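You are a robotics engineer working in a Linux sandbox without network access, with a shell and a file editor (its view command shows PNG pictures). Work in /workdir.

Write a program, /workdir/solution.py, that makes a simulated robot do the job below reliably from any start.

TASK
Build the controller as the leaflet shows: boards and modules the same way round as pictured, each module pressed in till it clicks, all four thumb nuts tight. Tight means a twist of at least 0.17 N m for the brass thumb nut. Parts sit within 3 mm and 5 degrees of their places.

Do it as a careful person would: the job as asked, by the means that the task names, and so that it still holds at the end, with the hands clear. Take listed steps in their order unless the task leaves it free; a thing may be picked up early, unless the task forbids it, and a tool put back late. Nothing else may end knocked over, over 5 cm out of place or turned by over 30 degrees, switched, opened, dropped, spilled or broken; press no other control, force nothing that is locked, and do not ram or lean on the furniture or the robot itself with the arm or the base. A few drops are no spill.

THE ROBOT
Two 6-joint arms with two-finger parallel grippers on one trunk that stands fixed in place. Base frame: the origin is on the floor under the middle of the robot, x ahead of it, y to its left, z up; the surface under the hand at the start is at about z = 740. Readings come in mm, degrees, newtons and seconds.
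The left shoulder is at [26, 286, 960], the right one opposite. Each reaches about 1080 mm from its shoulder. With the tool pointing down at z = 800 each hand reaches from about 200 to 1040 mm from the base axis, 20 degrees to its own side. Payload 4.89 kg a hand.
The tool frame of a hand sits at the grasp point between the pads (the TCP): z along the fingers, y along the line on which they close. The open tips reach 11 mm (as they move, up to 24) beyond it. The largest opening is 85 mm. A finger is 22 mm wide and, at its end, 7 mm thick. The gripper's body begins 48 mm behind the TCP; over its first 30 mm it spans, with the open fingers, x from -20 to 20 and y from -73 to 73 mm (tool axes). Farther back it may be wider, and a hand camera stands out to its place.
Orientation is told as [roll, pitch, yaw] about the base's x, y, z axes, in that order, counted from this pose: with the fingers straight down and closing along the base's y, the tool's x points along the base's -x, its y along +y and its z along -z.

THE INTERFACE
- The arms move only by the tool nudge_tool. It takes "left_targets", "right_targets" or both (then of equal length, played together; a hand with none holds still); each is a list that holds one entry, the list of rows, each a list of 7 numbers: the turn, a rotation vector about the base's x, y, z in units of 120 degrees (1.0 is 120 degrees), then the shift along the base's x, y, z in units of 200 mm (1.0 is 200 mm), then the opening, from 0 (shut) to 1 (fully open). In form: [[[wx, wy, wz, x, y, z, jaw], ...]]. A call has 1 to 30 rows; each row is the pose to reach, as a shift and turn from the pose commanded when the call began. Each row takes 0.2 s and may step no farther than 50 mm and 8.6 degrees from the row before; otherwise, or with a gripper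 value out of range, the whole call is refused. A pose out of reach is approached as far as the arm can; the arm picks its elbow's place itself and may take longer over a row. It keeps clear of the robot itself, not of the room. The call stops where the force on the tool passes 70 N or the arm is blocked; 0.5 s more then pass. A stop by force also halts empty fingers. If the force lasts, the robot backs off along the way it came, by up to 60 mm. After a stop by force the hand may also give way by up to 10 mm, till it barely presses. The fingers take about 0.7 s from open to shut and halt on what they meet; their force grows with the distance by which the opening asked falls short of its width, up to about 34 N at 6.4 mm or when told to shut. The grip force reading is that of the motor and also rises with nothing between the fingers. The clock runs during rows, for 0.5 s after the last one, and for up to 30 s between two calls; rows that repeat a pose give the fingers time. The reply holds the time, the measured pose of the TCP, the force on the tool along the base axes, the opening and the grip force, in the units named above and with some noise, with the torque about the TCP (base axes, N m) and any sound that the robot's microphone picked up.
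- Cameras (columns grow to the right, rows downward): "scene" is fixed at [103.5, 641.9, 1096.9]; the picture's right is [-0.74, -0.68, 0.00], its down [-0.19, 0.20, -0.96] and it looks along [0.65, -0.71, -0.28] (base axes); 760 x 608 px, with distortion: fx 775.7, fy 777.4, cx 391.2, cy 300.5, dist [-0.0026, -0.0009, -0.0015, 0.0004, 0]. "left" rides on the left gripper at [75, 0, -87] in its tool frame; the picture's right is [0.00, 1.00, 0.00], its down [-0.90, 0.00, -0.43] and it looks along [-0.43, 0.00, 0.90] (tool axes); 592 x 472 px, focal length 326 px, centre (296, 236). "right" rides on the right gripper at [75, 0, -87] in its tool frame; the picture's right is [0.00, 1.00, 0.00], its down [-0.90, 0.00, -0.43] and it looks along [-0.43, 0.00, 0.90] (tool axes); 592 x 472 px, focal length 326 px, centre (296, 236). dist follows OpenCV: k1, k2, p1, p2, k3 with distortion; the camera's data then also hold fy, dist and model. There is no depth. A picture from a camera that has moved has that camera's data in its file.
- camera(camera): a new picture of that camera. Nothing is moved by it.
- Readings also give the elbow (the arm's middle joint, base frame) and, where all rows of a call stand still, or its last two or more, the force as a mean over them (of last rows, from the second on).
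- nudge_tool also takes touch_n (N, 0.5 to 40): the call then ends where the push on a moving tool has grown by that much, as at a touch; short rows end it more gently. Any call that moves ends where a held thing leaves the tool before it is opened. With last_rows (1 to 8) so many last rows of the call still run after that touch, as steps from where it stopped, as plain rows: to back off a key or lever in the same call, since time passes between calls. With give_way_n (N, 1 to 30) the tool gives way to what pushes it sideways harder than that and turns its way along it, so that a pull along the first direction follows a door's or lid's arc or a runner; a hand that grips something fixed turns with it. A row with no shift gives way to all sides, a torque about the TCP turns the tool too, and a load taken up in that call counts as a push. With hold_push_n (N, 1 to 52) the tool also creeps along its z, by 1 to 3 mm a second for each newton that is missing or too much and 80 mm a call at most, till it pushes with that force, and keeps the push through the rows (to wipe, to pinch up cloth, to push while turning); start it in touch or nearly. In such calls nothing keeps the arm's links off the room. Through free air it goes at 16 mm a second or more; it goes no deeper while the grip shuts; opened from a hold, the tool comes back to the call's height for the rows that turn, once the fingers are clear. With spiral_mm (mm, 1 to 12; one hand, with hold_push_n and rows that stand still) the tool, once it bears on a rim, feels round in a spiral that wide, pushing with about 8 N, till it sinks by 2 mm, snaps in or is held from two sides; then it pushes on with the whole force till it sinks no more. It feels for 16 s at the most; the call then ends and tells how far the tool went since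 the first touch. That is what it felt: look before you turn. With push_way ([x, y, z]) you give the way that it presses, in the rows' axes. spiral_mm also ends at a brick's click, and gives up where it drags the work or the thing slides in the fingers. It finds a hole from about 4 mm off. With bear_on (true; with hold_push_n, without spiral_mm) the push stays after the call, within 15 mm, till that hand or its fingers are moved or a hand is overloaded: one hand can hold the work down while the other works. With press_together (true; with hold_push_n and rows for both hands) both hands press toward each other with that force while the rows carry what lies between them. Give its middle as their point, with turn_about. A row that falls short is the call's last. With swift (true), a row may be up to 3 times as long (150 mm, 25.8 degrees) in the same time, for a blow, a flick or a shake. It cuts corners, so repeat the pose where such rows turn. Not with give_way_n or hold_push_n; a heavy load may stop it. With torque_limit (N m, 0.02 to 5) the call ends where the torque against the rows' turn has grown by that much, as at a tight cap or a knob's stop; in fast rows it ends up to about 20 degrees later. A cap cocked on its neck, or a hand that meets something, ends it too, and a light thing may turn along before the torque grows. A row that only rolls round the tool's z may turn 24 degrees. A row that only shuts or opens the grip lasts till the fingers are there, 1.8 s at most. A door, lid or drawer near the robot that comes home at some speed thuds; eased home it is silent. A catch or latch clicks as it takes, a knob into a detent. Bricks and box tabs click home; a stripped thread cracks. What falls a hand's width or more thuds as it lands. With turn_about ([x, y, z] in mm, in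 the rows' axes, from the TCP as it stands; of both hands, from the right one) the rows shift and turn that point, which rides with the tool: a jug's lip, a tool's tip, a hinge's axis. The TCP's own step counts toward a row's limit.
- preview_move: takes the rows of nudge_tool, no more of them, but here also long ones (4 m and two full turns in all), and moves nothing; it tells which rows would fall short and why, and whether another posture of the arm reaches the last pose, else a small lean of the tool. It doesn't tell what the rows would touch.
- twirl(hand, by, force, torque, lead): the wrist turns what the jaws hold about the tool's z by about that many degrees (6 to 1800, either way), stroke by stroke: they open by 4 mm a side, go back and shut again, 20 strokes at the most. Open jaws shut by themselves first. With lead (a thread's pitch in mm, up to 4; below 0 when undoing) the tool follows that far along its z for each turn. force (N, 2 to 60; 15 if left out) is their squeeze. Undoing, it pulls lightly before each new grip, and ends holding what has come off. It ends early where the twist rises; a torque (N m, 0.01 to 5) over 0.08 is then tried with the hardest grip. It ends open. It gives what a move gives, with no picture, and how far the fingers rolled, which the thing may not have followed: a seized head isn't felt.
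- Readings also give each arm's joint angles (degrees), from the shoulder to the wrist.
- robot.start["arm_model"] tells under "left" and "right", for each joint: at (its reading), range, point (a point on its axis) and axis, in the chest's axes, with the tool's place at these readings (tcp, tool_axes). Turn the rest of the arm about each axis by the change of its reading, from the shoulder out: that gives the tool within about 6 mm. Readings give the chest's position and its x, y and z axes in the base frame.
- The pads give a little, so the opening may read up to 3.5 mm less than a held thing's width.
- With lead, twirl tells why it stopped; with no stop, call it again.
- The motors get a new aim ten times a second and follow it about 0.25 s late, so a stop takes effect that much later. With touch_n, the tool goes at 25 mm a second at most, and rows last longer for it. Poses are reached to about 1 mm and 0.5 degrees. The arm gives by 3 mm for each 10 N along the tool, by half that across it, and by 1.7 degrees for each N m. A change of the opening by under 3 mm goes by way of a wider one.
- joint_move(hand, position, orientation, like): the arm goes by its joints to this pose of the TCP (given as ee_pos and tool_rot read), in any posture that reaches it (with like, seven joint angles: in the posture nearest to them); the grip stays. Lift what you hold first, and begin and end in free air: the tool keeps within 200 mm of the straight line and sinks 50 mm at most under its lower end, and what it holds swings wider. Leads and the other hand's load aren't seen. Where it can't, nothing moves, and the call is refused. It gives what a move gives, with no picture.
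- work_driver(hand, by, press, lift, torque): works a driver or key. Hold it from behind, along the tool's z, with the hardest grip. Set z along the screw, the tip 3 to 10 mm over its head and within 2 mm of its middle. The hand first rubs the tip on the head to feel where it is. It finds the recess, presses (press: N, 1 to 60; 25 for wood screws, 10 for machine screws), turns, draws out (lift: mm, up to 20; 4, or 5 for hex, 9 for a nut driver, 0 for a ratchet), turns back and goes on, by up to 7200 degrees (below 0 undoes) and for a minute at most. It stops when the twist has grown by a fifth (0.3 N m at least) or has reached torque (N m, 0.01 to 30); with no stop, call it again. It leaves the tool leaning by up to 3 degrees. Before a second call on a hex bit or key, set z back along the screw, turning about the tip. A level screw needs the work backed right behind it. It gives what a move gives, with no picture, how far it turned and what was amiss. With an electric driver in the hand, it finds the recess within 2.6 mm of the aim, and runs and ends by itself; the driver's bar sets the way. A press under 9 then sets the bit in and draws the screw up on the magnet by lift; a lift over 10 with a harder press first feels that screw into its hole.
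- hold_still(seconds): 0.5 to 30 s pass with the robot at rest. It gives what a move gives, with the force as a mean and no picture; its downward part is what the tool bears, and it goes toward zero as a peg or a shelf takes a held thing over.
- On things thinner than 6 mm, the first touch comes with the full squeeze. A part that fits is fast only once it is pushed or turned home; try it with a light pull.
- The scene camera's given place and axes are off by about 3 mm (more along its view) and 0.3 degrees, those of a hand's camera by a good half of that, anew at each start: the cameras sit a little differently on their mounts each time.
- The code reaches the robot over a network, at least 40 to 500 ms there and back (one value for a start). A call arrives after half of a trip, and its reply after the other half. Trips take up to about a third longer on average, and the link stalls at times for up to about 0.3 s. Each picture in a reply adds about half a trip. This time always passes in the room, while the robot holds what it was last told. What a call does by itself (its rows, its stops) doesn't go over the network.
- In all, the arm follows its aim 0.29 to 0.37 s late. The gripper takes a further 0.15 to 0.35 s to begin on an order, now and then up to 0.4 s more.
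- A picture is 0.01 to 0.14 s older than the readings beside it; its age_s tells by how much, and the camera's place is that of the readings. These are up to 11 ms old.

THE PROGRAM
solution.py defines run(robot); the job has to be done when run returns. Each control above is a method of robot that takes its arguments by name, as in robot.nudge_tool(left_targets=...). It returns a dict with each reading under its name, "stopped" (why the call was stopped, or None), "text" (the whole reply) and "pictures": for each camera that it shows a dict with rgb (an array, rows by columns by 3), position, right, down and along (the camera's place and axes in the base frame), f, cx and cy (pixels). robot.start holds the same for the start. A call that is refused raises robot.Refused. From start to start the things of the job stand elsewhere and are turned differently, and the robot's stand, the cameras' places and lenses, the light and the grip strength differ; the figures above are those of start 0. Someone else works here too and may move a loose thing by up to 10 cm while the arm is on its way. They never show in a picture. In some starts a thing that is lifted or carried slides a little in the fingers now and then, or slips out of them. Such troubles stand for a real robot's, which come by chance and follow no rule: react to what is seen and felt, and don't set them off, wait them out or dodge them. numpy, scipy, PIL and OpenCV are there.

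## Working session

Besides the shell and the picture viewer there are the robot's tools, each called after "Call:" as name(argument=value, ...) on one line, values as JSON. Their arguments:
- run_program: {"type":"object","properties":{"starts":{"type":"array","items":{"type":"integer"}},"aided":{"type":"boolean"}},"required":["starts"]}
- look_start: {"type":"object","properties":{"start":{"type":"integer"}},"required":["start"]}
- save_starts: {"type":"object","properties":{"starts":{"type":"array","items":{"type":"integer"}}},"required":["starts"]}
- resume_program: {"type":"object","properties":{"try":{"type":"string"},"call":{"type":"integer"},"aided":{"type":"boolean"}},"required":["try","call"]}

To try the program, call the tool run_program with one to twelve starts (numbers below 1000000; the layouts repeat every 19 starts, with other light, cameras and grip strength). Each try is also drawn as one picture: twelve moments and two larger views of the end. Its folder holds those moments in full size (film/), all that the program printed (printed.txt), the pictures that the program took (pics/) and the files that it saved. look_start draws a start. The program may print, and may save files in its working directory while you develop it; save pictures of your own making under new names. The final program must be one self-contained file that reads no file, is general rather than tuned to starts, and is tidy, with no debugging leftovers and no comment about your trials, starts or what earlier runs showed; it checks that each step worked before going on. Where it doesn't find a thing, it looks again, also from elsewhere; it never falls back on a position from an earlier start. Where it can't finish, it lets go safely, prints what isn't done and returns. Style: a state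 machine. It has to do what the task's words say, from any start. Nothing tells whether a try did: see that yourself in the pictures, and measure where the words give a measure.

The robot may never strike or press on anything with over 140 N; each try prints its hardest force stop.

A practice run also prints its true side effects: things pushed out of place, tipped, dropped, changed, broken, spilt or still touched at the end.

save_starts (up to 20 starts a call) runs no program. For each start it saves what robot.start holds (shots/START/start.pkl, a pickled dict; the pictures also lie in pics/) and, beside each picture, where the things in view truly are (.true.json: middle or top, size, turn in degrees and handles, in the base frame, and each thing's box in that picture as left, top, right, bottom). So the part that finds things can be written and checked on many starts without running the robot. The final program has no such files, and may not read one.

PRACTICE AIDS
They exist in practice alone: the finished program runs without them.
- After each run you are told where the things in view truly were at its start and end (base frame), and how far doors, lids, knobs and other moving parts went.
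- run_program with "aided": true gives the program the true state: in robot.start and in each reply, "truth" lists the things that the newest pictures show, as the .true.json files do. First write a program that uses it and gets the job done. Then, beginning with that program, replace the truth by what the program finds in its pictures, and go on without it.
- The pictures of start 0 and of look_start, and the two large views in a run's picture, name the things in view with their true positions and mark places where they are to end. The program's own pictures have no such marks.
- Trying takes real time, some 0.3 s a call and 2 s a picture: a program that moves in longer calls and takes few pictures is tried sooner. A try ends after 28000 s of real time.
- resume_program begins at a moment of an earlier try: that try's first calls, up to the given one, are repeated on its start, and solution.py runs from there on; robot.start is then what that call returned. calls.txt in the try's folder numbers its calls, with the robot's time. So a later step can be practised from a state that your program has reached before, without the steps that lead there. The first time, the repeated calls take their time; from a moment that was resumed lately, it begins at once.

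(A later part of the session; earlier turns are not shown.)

```bash
cd /workdir && cat src/10_geometry.py src/20_kit.py
```

```text
import contextlib
import itertools

import cv2
import numpy as np
from scipy.spatial.transform import Rotation

# ---------------------------------------------------------------------------
# Geometry. Lengths are in mm, angles in degrees, poses are 4 x 4 matrices.
# ---------------------------------------------------------------------------

X, Y, Z = np.eye(3)


def unit(v):
    return v / np.maximum(np.linalg.norm(v, axis=-1, keepdims=True), 1e-9)


def wrap(angle, period=360.0):
    return (angle + period / 2) % period - period / 2


def turn(axis, degrees):
    return Rotation.from_rotvec(np.radians(degrees) * np.asarray(axis, float)).as_matrix()


def turn_vector(matrix):
    return np.degrees(Rotation.from_matrix(matrix).as_rotvec())


def turn_onto(a, b):
    """The shortest turn that takes direction a to direction b."""
    axis = np.cross(a, b)
    angle = np.degrees(np.arctan2(np.linalg.norm(axis), a @ b))
    return turn(unit(axis) if np.linalg.norm(axis) > 1e-9 else X, angle)


def pose(position=(0, 0, 0), axes=np.eye(3)):
    result = np.eye(4)
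    result[:3, :3], result[:3, 3] = axes, position
    return result


def inverse(frame):
    return np.linalg.inv(frame)


def apply(frame, points):
    return np.asarray(points, float) @ frame[:3, :3].T + frame[:3, 3]


def shifted(frame, shift):
    return pose(frame[:3, 3] + shift, frame[:3, :3])


def at_height(frame, z):
    return shifted(frame, Z * (z - frame[2, 3]))


def turned_about(frame, point, rotation):
    return pose(point + rotation @ (frame[:3, 3] - point), rotation @ frame[:3, :3])


def heading(frame):
    return np.degrees(np.arctan2(frame[1, 0], frame[0, 0]))


def tilt(frame):
    return np.degrees(np.arccos(np.clip(frame[2, 2], -1, 1)))


def gap(a, b):
    """The distance and the angle between two poses."""
    return (np.linalg.norm(a[:3, 3] - b[:3, 3]),
            np.linalg.norm(turn_vector(a[:3, :3] @ b[:3, :3].T)))


class Prism:
    """A convex outline drawn up along z, of one paint."""

    def __init__(self, paint, outline, low, high):
        self.paint, self.outline, self.low, self.high = paint, np.array(outline, float), low, high
        self.corners = np.array([[*xy, z] for z in (low, high) for xy in self.outline])

    def top_points(self, spacing):
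        """Points spread over the top of a box."""
        if len(self.outline) != 4:
            return np.zeros((0, 3))
        lines = [np.arange(low, high, spacing) for low, high in zip(self.outline.min(0), self.outline.max(0))]
        return np.stack(np.meshgrid(*lines, self.high), -1).reshape(-1, 3)


def box(paint, width, depth, low, high, x=0.0, y=0.0):
    corners = np.array([[-1, -1], [1, -1], [1, 1], [-1, 1]]) * [width / 2, depth / 2]
    return Prism(paint, corners + [x, y], low, high)


def rod(paint, diameter, low, high, x=0.0, y=0.0, sides=16):
    angles = (np.arange(sides) + 0.5) * 2 * np.pi / sides
    return Prism(paint, np.c_[np.cos(angles), np.sin(angles)] * diameter / 2 + [x, y], low, high)


class Shape:
    """A rigid body made of prisms. It can be hit by rays and tells which edges an eye sees."""

    def __init__(self, *prisms, spacing=1.5, margin=0.0):
        self.prisms = prisms
        self.corners = np.vstack([prism.corners for prism in prisms])
        self.middle = (self.corners.min(0) + self.corners.max(0)) / 2
        self.size = np.ptp(self.corners, axis=0)
        self.radius = np.linalg.norm(self.size) / 2
        self.large = self.radius > 50
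        normals, offsets, paints, samples, self.faces_of_prisms = [], [], [], [], []
        for prism in prisms:
            sides, face = len(prism.outline), len(normals)
            foot, top = prism.corners[:sides], prism.corners[sides:]
            walls = unit(np.cross(np.roll(foot, -1, 0) - foot, Z))
            self.faces_of_prisms.append(face + np.arange(sides + 2))
            normals += [*walls, -Z, Z]
            offsets += [*(walls * foot).sum(1), -prism.low, prism.high]
            paints += [PAINTS.index(prism.paint)] * (sides + 2)
            for i in range(sides):
                j = (i + 1) % sides
                edges = [(top[i], top[j], sides + 1, False)]
                if prism.high - prism.low > 0.5:
                    edges += [(foot[i], foot[j], sides, False), (foot[j], top[j], j, sides > 6)]
                for a, b, other, smooth in edges:
                    count = max(1, int(np.linalg.norm(b - a) / spacing))
                    samples += [(a + (b - a) * (k + 0.5) / count, unit(b - a),
                                 (face + i, face + other), smooth) for k in range(count)]
        self.normals, self.offsets = np.array(normals), np.array(offsets)
        self.paints = np.array(paints + [-1])
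        self.points, self.ways, self.faces, self.smooth = map(np.array, zip(*samples))
        cloud = np.vstack([self.points, *[prism.top_points(2 * spacing) for prism in prisms]])
        cloud += margin * np.sign(cloud - self.middle)
        self.cloud = cloud[np.unique(cloud // 2.5, axis=0, return_index=True)[1]]

    def cast(self, eye, rays):
        """For each ray, the multiple of it at which the body is met, and the face (-1: none)."""
        heights = self.offsets - self.normals @ eye + 1e-9
        nearness = (self.normals / heights[:, None]).astype(np.float32) @ rays.T.astype(np.float32)
        nearest, face = np.zeros(len(rays), np.float32), np.full(len(rays), -1)
        for faces in self.faces_of_prisms:
            front, back = faces[heights[faces] < 0], faces[heights[faces] > 0]
            entry = nearness[front].min(0, initial=1e6)
            met = np.flatnonzero(entry > np.maximum(nearness[back].max(0), nearest))
            if len(met) and len(front):
                nearest[met], face[met] = entry[met], front[nearness[front[None], met[:, None]].argmin(1)]
        return 1 / nearest.clip(1e-9).astype(float), face

    def edges(self, eye):
        """Indices of the edge points seen from the eye, and the paints on their two sides."""
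        facing = (self.normals @ eye > self.offsets)[self.faces]
        index = np.flatnonzero(np.where(self.smooth, facing[:, 0] != facing[:, 1], facing.any(1)))
        rays = self.points[index] - eye
        length = np.linalg.norm(rays, axis=1, keepdims=True)
        aside = unit(np.cross(rays, self.ways[index])) * length * 0.004
        depth, face = (v.reshape(3, -1) for v in self.cast(eye, np.vstack([rays, rays - aside, rays + aside])))
        paints = self.paints[face[1:]].T
        flat = (self.normals[face[1]] * self.normals[face[2]]).sum(1) > 0.9
        seen = ((1 - depth[0]) * length[:, 0] < 0.3) & ~(flat & (paints[:, 0] == paints[:, 1]))
        return index[seen], paints[seen]


# ---------------------------------------------------------------------------
# The kit. Every part is drawn as it sits in the finished controller: x to the
# right, y away from the FRONT label, z up, the origin under its foot.
# ---------------------------------------------------------------------------

PAINTS = ('red', 'blue', 'green', 'purple', 'yellow', 'orange', 'black', 'metal', 'grey', 'gold', 'silver', 'wood')

STUDS = ((-72, 42), (72, 42), (72, -42), (-72, -42))
LEAFLET_SLOPE = 60.0
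STUD_TIP = 71.0
POWER_DECK = 15.0
LOGIC_DECK = 63.0
BOARD = 2.0
SOCKET_FLOOR = 3.8
SOCKET_RIM = 10.5


def circuit_board(paint, *fittings):
    rings = [rod('gold', 13.3, BOARD, BOARD + 0.1, x, y) for x, y in STUDS]
    return Shape(box(paint, 160, 100, 0, BOARD), *rings, *fittings, spacing=3)


def socket(paint, width, depth, x, y):
    return box(paint, width, depth, BOARD, SOCKET_RIM, x, y)


def tray_frame(width, depth, x, y):
    return box('black', width, depth, 4, 9.5, x, y), box('grey', width - 9, depth - 9, 9.5, 9.6, x, y)


SHAPES = {
    'leaflet': Shape(
        box('metal', 422, 305, -0.4, 0, y=152.5), box('blue', 88, 56, 0, 0.1, 126, 45),
        rod('blue', 50, 0, 0.1, -26, 55, sides=8), spacing=6, margin=4),
    'tray': Shape(
        box('grey', 222, 250, 3.6, 4),
        *[box('grey', 4, 250, 4, 8.5, x=x) for x in (-109, 109)],
        *[box('grey', 222, 4, 4, 8.5, y=y) for y in (-123, 123)],
        *[rod('grey', 4, 4, 19, x, 90, sides=4) for x in (-78, -26, 26, 78)],
        *tray_frame(26, 18, -78, 30), *tray_frame(24, 32, -26, 30), *tray_frame(32, 24, 26, 30),
        *tray_frame(28, 24, 78, 30), *tray_frame(32, 14, -78, -30), *tray_frame(26, 18, -26, -30),
        *tray_frame(22, 44, 26, -30), *tray_frame(32, 24, 78, -30), spacing=5),
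    'base': Shape(
        box('grey', 183, 127, 6.6, 7), box('yellow', 100, 8, 7, 7.1, y=-59.4),
        *[rod('yellow', 9.8, 7, POWER_DECK, x, y, sides=10) for x, y in STUDS],
        *[rod('metal', 4.9, POWER_DECK, STUD_TIP, x, y, sides=8) for x, y in STUDS], spacing=3),
    'power board': circuit_board(
        'green', box('black', 21.6, 33.8, BOARD, 31.5), box('blue', 29.5, 9.6, BOARD, 14.4, y=-44),
        socket('black', 25.8, 17.8, -42, 21), socket('black', 25.8, 17.8, -42, -21),
        socket('metal', 21.9, 17.9, 43, 19), socket('black', 25.7, 7.8, 43, -23),
        *[rod(paint, 8.6, low, high, x, 40, sides=10) for x in (-8, 6)
          for paint, low, high in (('black', BOARD, 15.6), ('metal', 15.6, 15.7))]),
    'logic board': circuit_board(
        'blue', box('metal', 23.3, 21.1, BOARD, 23), box('black', 30.2, 9, BOARD, 14.5, y=-44.7),
        socket('metal', 15.9, 37.8, -39, 0), socket('black', 17.7, 25.9, 39, 0),
        socket('green', 19.7, 11.9, -19, 38), socket('green', 19.7, 11.9, 19, 38),
        box('metal', 29, 6.5, 5, 12, y=-52.5)),
    'driver': Shape(
        box('black', 21.5, 13.5, 0, 7), box('black', 26, 18, 7, 9), box('red', 32.2, 24.1, 9, 10.6),
        box('metal', 18, 18, 10.6, 25.1, x=3.3), box('blue', 6.4, 6.5, 10.6, 16, x=-11)),
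    'fuse': Shape(
        box('metal', 21.5, 3.2, 0, 7.2), box('yellow', 27.6, 8.2, 7.2, 24), box('yellow', 28.9, 8.9, 24, 27.7)),
    'relay': Shape(
        box('black', 17.5, 13.5, 0, 7), box('black', 27.8, 20.9, 7, 9.8), box('blue', 27.7, 20.7, 9.8, 33.6),
        box('orange', 5.3, 8.9, 33.6, 35.6, x=9.8)),
    'spacer': Shape(
        rod('red', 12.7, 0, 46, sides=6), rod('black', 5.9, 46, 46.1, sides=10),
        rod('black', 5.9, -0.1, 0, sides=10)),
    'nut': Shape(
        rod('yellow', 12, 0, 3, sides=8), rod('yellow', 23.5, 3, 12.7, sides=28),
        rod('black', 6.1, 12.7, 12.8, sides=10)),
    'radio': Shape(
        box('black', 13.6, 21.5, 0, 7), box('purple', 17.6, 26, 7, 15), box('purple', 22, 34, 15, 16.6, y=2),
        box('metal', 13.9, 13.9, 16.6, 19.6, y=-6)),
    'processor': Shape(
        box('black', 11.5, 33.6, 0, 7), box('black', 17.8, 42, 7, 15.2), box('black', 19, 46.1, 15.2, 16.8),
        box('silver', 8.3, 8, 16.8, 20.6, y=-20.4), box('silver', 4.1, 4.1, 16.8, 18.8, y=13),
        *[box('silver', 1.6, 37, 16.8, 16.9, x=x) for x in (-7.8, 7.8)]),
    'plug': Shape(
        box('green', 15.5, 7.6, 0, 7), box('green', 20.9, 12.8, 7, 22.5),
        *[box('orange', 3, 3.8, 22.5, 24.6, x, -3.3) for x in (-7.5, -2.5, 2.5, 7.5)],
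        *[rod('black', 3.5, 22.5, 22.6, x, 2.7, sides=8) for x in (-7.5, -2.5, 2.5, 7.5)]),
}
FIXTURES = ('leaflet', 'base', 'tray')
KEY_PAINTS = {'leaflet': 'blue', 'base': 'yellow', 'tray': 'grey', 'power board': 'green', 'logic board': 'blue',
              'radio': 'purple', 'plug': 'green', 'driver': 'red', 'spacer': 'red', 'relay': 'blue',
              'fuse': 'yellow', 'nut': 'yellow', 'processor': 'black'}
# Where the fuse's print has ink, but would have none if it were turned end for end.
FUSE_INK = np.array([[3.6, -0.7], [3.6, 0.7], [1.0, 0.9], [-2.2, -0.55], [-3.5, -2.4], [-1.0, -2.4]])
# The turn about z after which a part is the same again.
REPEATS = {'spacer': 60, 'nut': 15}

# Ways to hold an upright part, the best first: the axis along which the jaws close,
# the width that they meet, and the point between the fingertips.
GRIPS = {
    'power board': ((X, 22, (0, 0, 14)), (Y, 34, (0, 0, 17))),
    'logic board': ((X, 24, (0, 0, 8)), (Y, 22, (0, 0, 9))),
    'driver': ((Y, 18, (2, 0, 14)), (X, 18, (3.3, 0, 18))),
    'fuse': ((Y, 8.9, (0, 0, 14)), (X, 28.9, (0, 0, 14))),
    'relay': ((Y, 21, (0, 0, 18)), (X, 28, (0, 0, 18))),
    'spacer': ((Y, 12, (0, 0, 28)),),
    'nut': ((X, 24, (0, 0, 4)), (X, 24, (0, 0, 7))),
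    'radio': ((X, 22, (0, 0, 10.5)), (Y, 34, (0, 2, 10.5))),
    'processor': ((X, 19, (0, 0, 10.5)), (Y, 47, (0, -0.7, 10.5))),
    'plug': ((Y, 12.8, (0, 0, 11.5)), (X, 20.9, (0, 0, 11.5))),
}

# The leaflet's steps: the part, what it goes on, and where it sits on that.
STEPS = (
    ('power board', 'base', (0, 0, POWER_DECK)),
    *[('driver', 'power board', (-42, y, SOCKET_FLOOR)) for y in (21, -21)],
    ('fuse', 'power board', (43, -23, SOCKET_FLOOR)),
    ('relay', 'power board', (43, 19, SOCKET_FLOOR)),
    *[('spacer', 'base', (*stud, POWER_DECK + BOARD)) for stud in STUDS],
    ('logic board', 'base', (0, 0, LOGIC_DECK)),
    *[('nut', 'base', (*stud, LOGIC_DECK + BOARD)) for stud in STUDS],
    ('radio', 'logic board', (39, 0, SOCKET_FLOOR)),
    ('processor', 'logic board', (-39, 0, SOCKET_FLOOR)),
    *[('plug', 'logic board', (x, 38, SOCKET_FLOOR)) for x in (-19, 19)],
)
```

```bash
cd /workdir && cat src/30_vision.py
```

```text
# ---------------------------------------------------------------------------
# Seeing. Things are found by their paints and measured by their edges.
# ---------------------------------------------------------------------------

# The hue of each vivid paint, how far it may stray, and its least saturation.
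VIVID = {'red': (-4, 19, 0.09), 'blue': (-143, 19, 0.085), 'green': (145, 38, 0.06), 'purple': (-95, 24, 0.05),
         'yellow': (47, 14, 0.135), 'orange': (30, 24, 0.11), 'gold': (50, 22, 0.085)}
WOOD_TINT = np.array([1.1, 1.04, 0.86])
# How much a matching pixel counts: the dull paints are found all over the room.
PAINT_WEIGHTS = np.array([{'black': 0.6, 'metal': 0.35, 'grey': 0.35, 'silver': 2.5, 'orange': 2}.get(paint, 1)
                          for paint in PAINTS])
WIDE_SEARCH = (10, 8, 6, 5, 4, 3, 2, 1.5, 1.5)
NARROW_SEARCH = (5, 4, 3, 2, 1.5, 1.5)
FINE_SEARCH = (3, 2, 1.5, 1.5)
# How far a fit may plausibly move a thing: along x, y, z (mm) and about them (degrees).
LEVEL = (10, 10, 5, 0.001, 0.001, 15)
LOOSE = (10, 10, 6, 8, 8, 15)
STANDING = (10, 10, 0.001, 0.001, 0.001, 15)
PART_IN_HAND = (0.001, 1, 3, 0.001, 1, 0.001)
BOARD_IN_HAND = (1, 1, 1, 0.1, 1, 0.1)
MOUNT_SLACK = (1.5, 1.5, 2.5, 0.15, 0.15, 0.15)
# The quality of a match from which on no better one is looked for.
SURE = 0.55


def ramp(value, low, high):
    return np.clip((value - low) / (high - low), 0, 1)


def paint_likeness(rgb):
    """For each pixel and paint, from 0 to 1. The colours are relative to the light around."""
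    red, green, blue = cv2.split(rgb)
    light = (red + green + blue) / 3
    saturation, hue = cv2.cartToPolar(red - (green + blue) / 2, 0.866 * (green - blue), angleInDegrees=True)
    saturation /= 3 * light + 0.25
    like = {paint: ramp(np.abs(wrap(hue - middle)), 1.25 * stray, 0.75 * stray)
            * ramp(saturation, 0.75 * least, 1.25 * least) for paint, (middle, stray, least) in VIVID.items()}
    warmth = saturation * np.cos(np.radians(hue - 45))
    like['black'] = np.maximum(ramp(light, 0.82, 0.55) * ramp(saturation, 0.11, 0.06), ramp(light, 0.48, 0.38))
    like['metal'] = ramp(light, 0.5, 0.75) * ramp(saturation, 0.08, 0.05) * ramp(warmth, 0.05, 0.025)
    like['grey'] = ramp(light, 0.55, 0.75) * ramp(saturation, 0.09, 0.06) * ramp(warmth, 0.005, -0.012)
    around = cv2.medianBlur((light * 100).clip(1, 255).astype(np.uint8), 41) / np.float32(100)
    like['silver'] = ramp(light / around, 1.0, 1.25) * ramp(saturation, 0.06, 0.035)
    like['wood'] = ramp(warmth, 0.015, 0.03) * ramp(saturation, 0.14, 0.11) * ramp(saturation - warmth, 0.02, 0.01)
    return np.dstack([like[paint] for paint in PAINTS]).astype(np.float16)


class Thing:
    """Something in the room, where it was seen last."""

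    def __init__(self, kind, where, shape=None):
        self.kind, self.pose, self.shape = kind, where, shape or SHAPES[kind]
        self.match = None

    @property
    def middle(self):
        return apply(self.pose, self.shape.middle)

    @property
    def bottom(self):
        return apply(self.pose, self.shape.corners)[:, 2].min()

    @property
    def upmost_axis(self):
        return max((X, Y, Z, -X, -Y, -Z), key=self.pose[2, :3].dot)

    def hides(self, eye, points):
        return self.shape.cast(apply(inverse(self.pose), eye), (points - eye) @ self.pose[:3, :3])[0] < 0.985


class View:
    """A picture from a hand's camera, evened out for colour cast and light."""

    def __init__(self, picture, hand, mount_error):
        self.hand, self.mount_error = hand, mount_error
        axes = np.column_stack([picture['right'], picture['down'], picture['along']])
        self.given = pose(picture['position'], Rotation.from_matrix(axes).as_matrix())
        self.focal, self.centre = picture['f'], np.array([picture['cx'], picture['cy']]) - 0.5
        self.size = np.array(picture['rgb'].shape[1::-1])
        self.free = ~self.silhouette([(hand, prism) for prism in hand.shape.prisms], 3)
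        self.rgb = self.evened(cv2.GaussianBlur(np.asarray(picture['rgb'], np.float32), (0, 0), 0.6))
        self.paints = paint_likeness(self.rgb)

    def evened(self, rgb):
        """The hand is taken for neutral black and the warm part of the room for wood."""
        small, free = rgb[4::8, 4::8], self.free[4::8, 4::8]
        dark, room = np.percentile(small[~free], 30, axis=0), small[free]
        warmth = (room[:, 0] - room[:, 2]) / (room.sum(1) + 30)
        wood = room[(warmth > 0.02) & (warmth < 0.13) & (room[:, 1] > room[:, 2]) & (room.max(1) < 250)]
        gain = np.ones(3)
        if len(wood) > 0.1 * len(room):
            wood = np.median(wood[wood.sum(1) >= np.median(wood.sum(1))], axis=0)
            gain = (wood.mean() * WOOD_TINT - dark.mean()) / (wood - dark).clip(10)
        light = np.where(free, small.mean(2), np.median(room)).astype(np.uint8)
        light = cv2.GaussianBlur(cv2.medianBlur(light, 19).astype(np.float32), (0, 0), 3).clip(20)
        return (((rgb - dark) * gain + dark.mean()) / cv2.resize(light, self.size)[..., None]).astype(np.float32)

    @property
    def camera(self):
        return self.given @ self.mount_error

    def project(self, points):
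        local = apply(inverse(self.camera), points)
        return self.focal * local[..., :2] / local[..., 2:].clip(5) + self.centre

    def rays(self, pixels):
        return np.c_[(np.atleast_2d(pixels) - self.centre) / self.focal,
                     np.ones(len(np.atleast_2d(pixels)))] @ self.camera[:3, :3].T

    def on_level(self, pixels, z):
        eye, rays = self.camera[:3, 3], self.rays(pixels)
        return eye + rays * (z - eye[2]) / rays[:, 2:].clip(None, -0.05)

    def silhouette(self, prisms, margin):
        """The pixels that (thing, prism) pairs cover."""
        mask = np.zeros(self.size[::-1], np.uint8)
        for thing, prism in prisms:
            outline = self.project(apply(thing.pose, prism.corners)).round().astype(np.int32)
            cv2.fillConvexPoly(mask, cv2.convexHull(outline), 1)
        return cv2.dilate(mask, np.ones((2 * margin + 1,) * 2)) > 0

    def shows(self, points, others=()):
        """Which points are in the picture, and behind neither the hand nor the other things."""
        pixels, eye = self.project(points), self.camera[:3, 3]
        shown = ((pixels > 4) & (pixels < self.size - 5)).all(1)
        ways = unit(points - eye)
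        for other in (self.hand, *others):
            middle = other.middle - eye
            behind = shown & (middle @ middle - (ways @ middle) ** 2 < other.shape.radius ** 2)
            if behind.any():
                shown[behind] = ~other.hides(eye, points[behind])
        return shown

    def render(self, thing, stride):
        """The pixels on a grid that the thing covers, with their paints and their places in the room."""
        outline = self.project(apply(thing.pose, thing.shape.corners)).clip(-100, self.size + 100) // stride
        axes = [np.arange(low, high + 2, dtype=int) * stride for low, high in zip(outline.min(0), outline.max(0))]
        pixels = np.stack(np.meshgrid(*axes), -1).reshape(-1, 2)
        eye, rays = self.camera[:3, 3], self.rays(pixels)
        depth, face = thing.shape.cast(apply(inverse(thing.pose), eye), rays @ thing.pose[:3, :3])
        met = face >= 0
        return pixels[met], thing.shape.paints[face[met]], eye + rays[met] * depth[met, None]

    def scale(self, point):
        """Pixels for each mm at that point."""
        return self.focal / max(apply(inverse(self.camera), point)[2], 60)

    def edges(self, thing, reach, others):
        """The thing's edge points, their normals in the picture, how far off the seen edge is, and how clear."""
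        index, paints = thing.shape.edges(apply(inverse(thing.pose), self.camera[:3, 3]))
        points = apply(thing.pose, thing.shape.points[index])
        shown = self.shows(points, others)
        points, paints = points[shown], paints[shown]
        if not len(points):
            return points, np.zeros((0, 2)), np.zeros(0), np.zeros(0)
        pixels = self.project(points)
        ways = unit(self.project(points + 0.1 * thing.shape.ways[index[shown]] @ thing.pose[:3, :3].T) - pixels)
        normals = ways[:, ::-1] * [-1, 1]
        steps = np.arange(-reach - 2, reach + 2.1, 0.5)
        line = (pixels[:, None] + steps[:, None] * normals[:, None]).clip(0, self.size - 1)
        colours = cv2.remap(self.rgb, line.astype(np.float32), None, cv2.INTER_CUBIC)
        slope = np.linalg.norm(colours[:, 2:] - colours[:, :-2], axis=2)
        before, slope, after, steps = slope[:, 2:-4], slope[:, 3:-3], slope[:, 4:-2], steps[4:-4]
        columns, rows = line.round().astype(int).transpose(2, 0, 1)
        change = np.zeros_like(slope)
        for paint, sign in ((paints[:, :1], 1), (paints[:, 1:], -1)):
            like = self.paints[rows, columns, paint] * (paint >= 0)
            change += sign * (like[:, :-8] - like[:, 8:]) / (paints >= 0).sum(1, keepdims=True).clip(1)
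        clear = (slope >= before) * (slope > after) * ramp(slope, 0.02, 0.14) * (0.3 + 0.7 * change).clip(0.02)
        best = np.arange(len(points)), (clear * slope ** 0.3 * np.exp(-(steps / reach) ** 2)).argmax(1)
        bend = (before - 2 * slope + after)[best].clip(None, -1e-6)
        return points, normals, steps[best[1]] + ((before - after)[best] / bend).clip(-1, 1) / 4, clear[best]


def fit(thing, views, slack, others=(), search=NARROW_SEARCH, pivot=None, calibrate=False):
    """Move the thing till its edges lie on those in the views. To calibrate, move their camera too.

    The slack counts along and about the axes of the pivot, a pose; by default that is the thing's middle.
    """
    pivot = pose(thing.middle) if pivot is None else pivot
    undo, axes = inverse(thing.pose), np.eye(12)
    axes[:6, :6] = np.kron(np.eye(2), pivot[:3, :3])
    stiffness = axes @ np.diag(1 / np.r_[slack, MOUNT_SLACK] ** 2) @ axes.T
    for reach in search:
        moved, matrix, error = thing.pose @ undo, stiffness.copy(), views[0].mount_error
        centre = apply(moved, pivot[:3, 3])
        pull = -stiffness @ np.r_[centre - pivot[:3, 3], turn_vector(moved[:3, :3]),
                                  error[:3, 3] * calibrate, turn_vector(error[:3, :3]) * calibrate]
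        for view in views:
            points, normals, offsets, clear = view.edges(thing, reach, others)
            local = apply(inverse(view.camera), points)
            across = view.focal / local[:, 2:] * np.c_[normals, -(normals * local[:, :2]).sum(1) / local[:, 2]]
            outward = across @ view.camera[:3, :3].T
            rates = np.c_[outward, np.radians(np.cross(points - centre, outward)),
                          np.c_[across, np.radians(np.cross(local, across))] * -float(calibrate)]
            weights = clear / (1 + (offsets / (0.35 * reach)) ** 2)
            matrix += rates.T @ (rates * weights[:, None])
            pull += rates.T @ (weights * offsets)
        step = np.linalg.solve(matrix, pull)
        thing.pose = shifted(turned_about(thing.pose, centre, turn(step[3:6], 1)), step[:3])
        error[:] = error @ pose(step[6:9], turn(step[9:], 1))


class Match:
    """How well views bear out a thing's pose: by its paints and by its edges, each from 0 to 1."""

    def __init__(self, thing, views, others=()):
        areas, agreed = np.zeros((2, len(PAINTS)))
        found, self.looks = [0.0], 0.0
        for view in views:
            scale = view.scale(thing.middle)
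            stride = int(scale * thing.shape.size.max() / 70) + 1
            pixels, paints, points = view.render(thing, stride)
            shown = view.shows(points, others)
            if shown.sum() < 20:
                continue
            like = view.paints[pixels[shown, 1], pixels[shown, 0], paints[shown]]
            areas += np.bincount(paints[shown], None, len(PAINTS)) * (stride / scale) ** 2
            agreed += np.bincount(paints[shown], like, len(PAINTS)) * (stride / scale) ** 2
            _, _, offsets, clear = view.edges(thing, 2, others)
            found += list(ramp(clear, 0.05, 0.25) * ramp(np.abs(offsets), 1.8, 0.6))
            self.looks += shown.mean()
        shares = np.sqrt(areas) * PAINT_WEIGHTS
        self.paints = np.exp(shares @ np.log((agreed / areas.clip(1e-6)).clip(0.15)) / max(shares.sum(), 1e-6))
        self.edges = np.mean(found)
        self.quality = self.paints * self.edges * min(1.0, 0.7 + 0.2 * self.looks)
        if agreed[PAINTS.index('black')] > 0.97 * agreed.sum():
            self.quality *= 0.55
        self.score = self.edges * PAINT_WEIGHTS @ (agreed - 0.4 * areas) / max(self.looks, 0.5)
        key = PAINTS.index(KEY_PAINTS[thing.kind])
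        self.good = self.quality > 0.27 and self.looks > 0.3 and agreed[key] >= 0.45 * areas[key]
        self.confirms = self.good or self.edges > 0.65


def patches(view, paint, known, large):
    """The patches of a paint that no known thing accounts for: (cut off, -area, their pixels, view)."""
    mask = ((view.paints[..., PAINTS.index(paint)] > 0.5) & view.free & ~accounted(view, paint, known)).astype(np.uint8)
    if paint in ('black', 'grey'):
        mask = cv2.morphologyEx(mask, cv2.MORPH_OPEN, np.ones((5, 5)))
    count, labels, stats, _ = cv2.connectedComponentsWithStats(cv2.dilate(mask, np.ones((5, 5))))
    inner = cv2.erode(view.free.astype(np.uint8), np.ones((5, 5)), borderValue=0)
    result = []
    for label in range(1, count):
        left, top, width, height, _ = stats[label]
        window = np.s_[top:top + height, left:left + width]
        pixels = np.argwhere((labels[window] == label) & (mask[window] > 0))[:, ::-1] + [left, top]
        if len(pixels) > (120 if large else 35):
            result.append((not inner[pixels[:, 1], pixels[:, 0]].all(), -len(pixels), pixels, view))
    return result


def accounted(view, paint, known):
    """The pixels where the known things explain that paint. Parts may lie on the large ones."""
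    alike = (paint, 'gold') if paint == 'yellow' else (paint,)
    return view.silhouette([(thing, prism) for thing in known for index, prism in enumerate(thing.shape.prisms)
                            if not thing.shape.large or thing.kind == 'leaflet' or prism.paint in alike
                            or index and paint not in VIVID], 4)


def floor_under(point, known, table):
    """The height of what a part at that point would lie on."""
    floors = [table]
    for thing in known:
        plate = thing.shape.prisms[0]
        place = apply(inverse(thing.pose), point)[:2]
        if thing.shape.large and thing.kind != 'leaflet' and (np.abs(place) < plate.outline.max(0)).all():
            floors.append(apply(thing.pose, [*place, plate.high])[2])
    return max(floors)


def resting_ways(kind, toppled):
    """The orientations in which a kind may lie about."""
    if kind == 'leaflet':
        return [turn(Z, yaw) @ turn(X, LEAFLET_SLOPE) for yaw in range(-150, -29, 5)]
    leans = [np.eye(3)]
    if toppled:
        leans = [turn(X, 90), turn(X, 180), turn(X, -90), turn(Y, 90), turn(Y, -90)]
        leans = {'spacer': leans[:1], 'nut': leans[:2] + [turn(X, 25)]}.get(kind, leans)
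    step = 10 if SHAPES[kind].large else 20
    return [turn(Z, yaw) @ lean for lean in leans
            for yaw in range(0, REPEATS.get(kind, 360) if abs(lean[2, 2]) > 0.99 else 360, step)]


def guesses(kind, toppled, view, patch, floor):
    """Placings of a kind on that floor that would show the patch, as (score, thing)."""
    shape, centre, result = SHAPES[kind], patch.mean(0), []
    anchor = next(prism for prism in shape.prisms if prism.paint == KEY_PAINTS[kind]).corners.mean(0)
    span = view.scale(view.on_level(centre, floor)[0]) * shape.size.max()
    stride = int(span / 50) + 1
    play = int(0.3 * span / stride)
    border = play + 100 // stride + 3
    weights = PAINT_WEIGHTS * np.where((np.array(PAINTS) == KEY_PAINTS[kind]) & (kind in ('base', 'leaflet')), 4, 1)
    evidence = {paint: np.pad((view.paints[::stride, ::stride, paint] - 0.4) * view.free[::stride, ::stride]
                              * weights[paint], border).astype(np.float32) for paint in set(shape.paints[:-1])}
    for axes in resting_ways(kind, toppled):
        level = floor + ((anchor - shape.corners) @ axes[2]).max()
        thing = Thing(kind, pose(view.on_level(centre, level)[0] - axes @ anchor, axes))
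        pixels, paints, _ = view.render(thing, stride)
        if len(pixels) < 10:
            continue
        cells = pixels // stride + border
        low, high = cells.min(0), cells.max(0) + 1
        stencil = np.full((high - low)[::-1], -1)
        stencil[cells[:, 1] - low[1], cells[:, 0] - low[0]] = paints
        window = np.s_[low[1] - play:high[1] + play, low[0] - play:high[0] + play]
        _, score, _, place = cv2.minMaxLoc(sum(
            cv2.matchTemplate(evidence[paint][window], np.float32(stencil == paint), cv2.TM_CCORR)
            for paint in np.unique(paints)))
        thing.pose[:3, 3] = view.on_level(centre + (np.array(place) - play) * stride, level)[0] - axes @ anchor
        if score > (0 if shape.large else 0.1 * weights[paints].sum()):
            result.append((score * stride ** 2, thing))
    return result


def likeliest(scored):
    """The few best guesses that differ from each other."""
    scored, chosen = sorted(scored, key=lambda entry: -entry[0]), []
    for score, thing in scored:
        rivals = [other for other in chosen if other.kind == thing.kind]
        if (score > 0.6 * scored[0][0] and len(rivals) < 3
                and all(gap(thing.pose, other.pose)[1] > 45 for other in rivals)):
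            chosen.append(thing)
    return chosen


def identify(kinds, view, patch, views, known, floor):
    """The thing that shows that patch, if it is of one of the kinds."""
    best, large = None, SHAPES[kinds[0]].large
    for toppled in (False, True):
        for thing in likeliest([guess for kind in kinds for guess in guesses(kind, toppled, view, patch, floor)]):
            slack = LEVEL if thing.kind in FIXTURES else LOOSE
            probes = apply(thing.pose, thing.shape.points[::5])
            near = [other for other in views if other is not view and other.shows(probes).mean() > 0.25]
            near = [view] + sorted(near, key=lambda other: -other.scale(thing.middle))[:2]
            fit(thing, [view], slack, search=(16, 12, 10, 8) if large else ())
            fit(thing, near, slack, search=WIDE_SEARCH if large else NARROW_SEARCH)
            if not large and thing.bottom < floor - 2:
                sight = view.camera[:3, 3] - thing.middle
                thing.pose = shifted(thing.pose, sight * (floor - 2 - thing.bottom) / sight[2])
            thing.match = Match(thing, near, known)
            if thing.match.good and (best is None or thing.match.score > best.match.score * (1 + 0.2 * toppled)):
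                best = thing
        if large or best and best.match.quality > SURE:
            break
    return best


def find(wanted, views, known, table):
    """What the views show besides the known things. Wanted: how many of each kind, all of one key paint."""
    kinds, found, tried = list(wanted), [], []
    paint, large = KEY_PAINTS[kinds[0]], SHAPES[kinds[0]].large
    seen = [entry for view in views for entry in patches(view, paint, known, large)]
    for _, area, patch, view in sorted(seen, key=lambda entry: entry[:2]):
        sure = [thing for thing in found if thing.match.quality > SURE]
        if all(sum(thing.kind == kind for thing in sure) >= wanted[kind] for kind in kinds):
            break
        patch = patch[~accounted(view, paint, sure)[patch[:, 1], patch[:, 0]]]
        if len(patch) < max(35, -0.25 * area):
            continue
        floor = table + 2
        for height in () if large else (20, LOGIC_DECK + 10):
            under = floor_under(view.on_level(patch.mean(0), table + height)[0], known, table)
            floor = under if under > table + height - 25 else floor
        tried.append(view.on_level(patch.mean(0), floor + 15)[0])
        if (np.linalg.norm(tried - tried[-1], axis=1) < 20).sum() <= 2:
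            found += filter(None, [identify(kinds, view, patch, views, known + sure, floor)])
    kept = []
    for thing in sorted(found, key=lambda thing: -thing.match.quality):
        spare = sum(other.kind == thing.kind for other in kept) >= wanted[thing.kind]
        if (all(np.linalg.norm(other.middle - thing.middle) > 14 for other in kept)
                and not (spare and (large or thing.match.quality < SURE))):
            kept.append(thing)
    return kept


def steady(thing, views, others, table):
    """Measure a loose part finely: lay it flat on its floor if it nearly is, and read a fuse's print."""
    slack, large = LOOSE, thing.shape.large
    if thing.kind in REPEATS and 45 < tilt(thing.pose) < 135:
        thing.pose = thing.pose @ pose(axes=turn(Z, np.degrees(np.arctan2(thing.pose[2, 1], thing.pose[2, 0]))))
    up = thing.pose[:3, :3] @ thing.upmost_axis
    if up[2] > np.cos(np.radians(1.5 if large else 6)):
        thing.pose, slack = turned_about(thing.pose, thing.middle, turn_onto(up, Z)), LEVEL
        fit(thing, views, slack, others, FINE_SEARCH)
        afloat = thing.bottom - floor_under(thing.middle, others, table)
        if afloat < (2 if large else 3.5):
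            thing.pose, slack = shifted(thing.pose, -afloat * Z), STANDING
    fit(thing, views, slack, others, FINE_SEARCH)
    if thing.kind == 'fuse':
        spots = apply(thing.pose, np.c_[np.r_[FUSE_INK, -FUSE_INK], np.full(2 * len(FUSE_INK), thing.shape.size[2])])
        inked, blank = sum(cv2.remap(view.rgb, np.float32([view.project(spots)]), None, cv2.INTER_CUBIC)
                           .reshape(2, -1).sum(1) * view.shows(spots, others).all() for view in views)
        if inked > blank:
            thing.pose = thing.pose @ pose(axes=turn(Z, 180))
```

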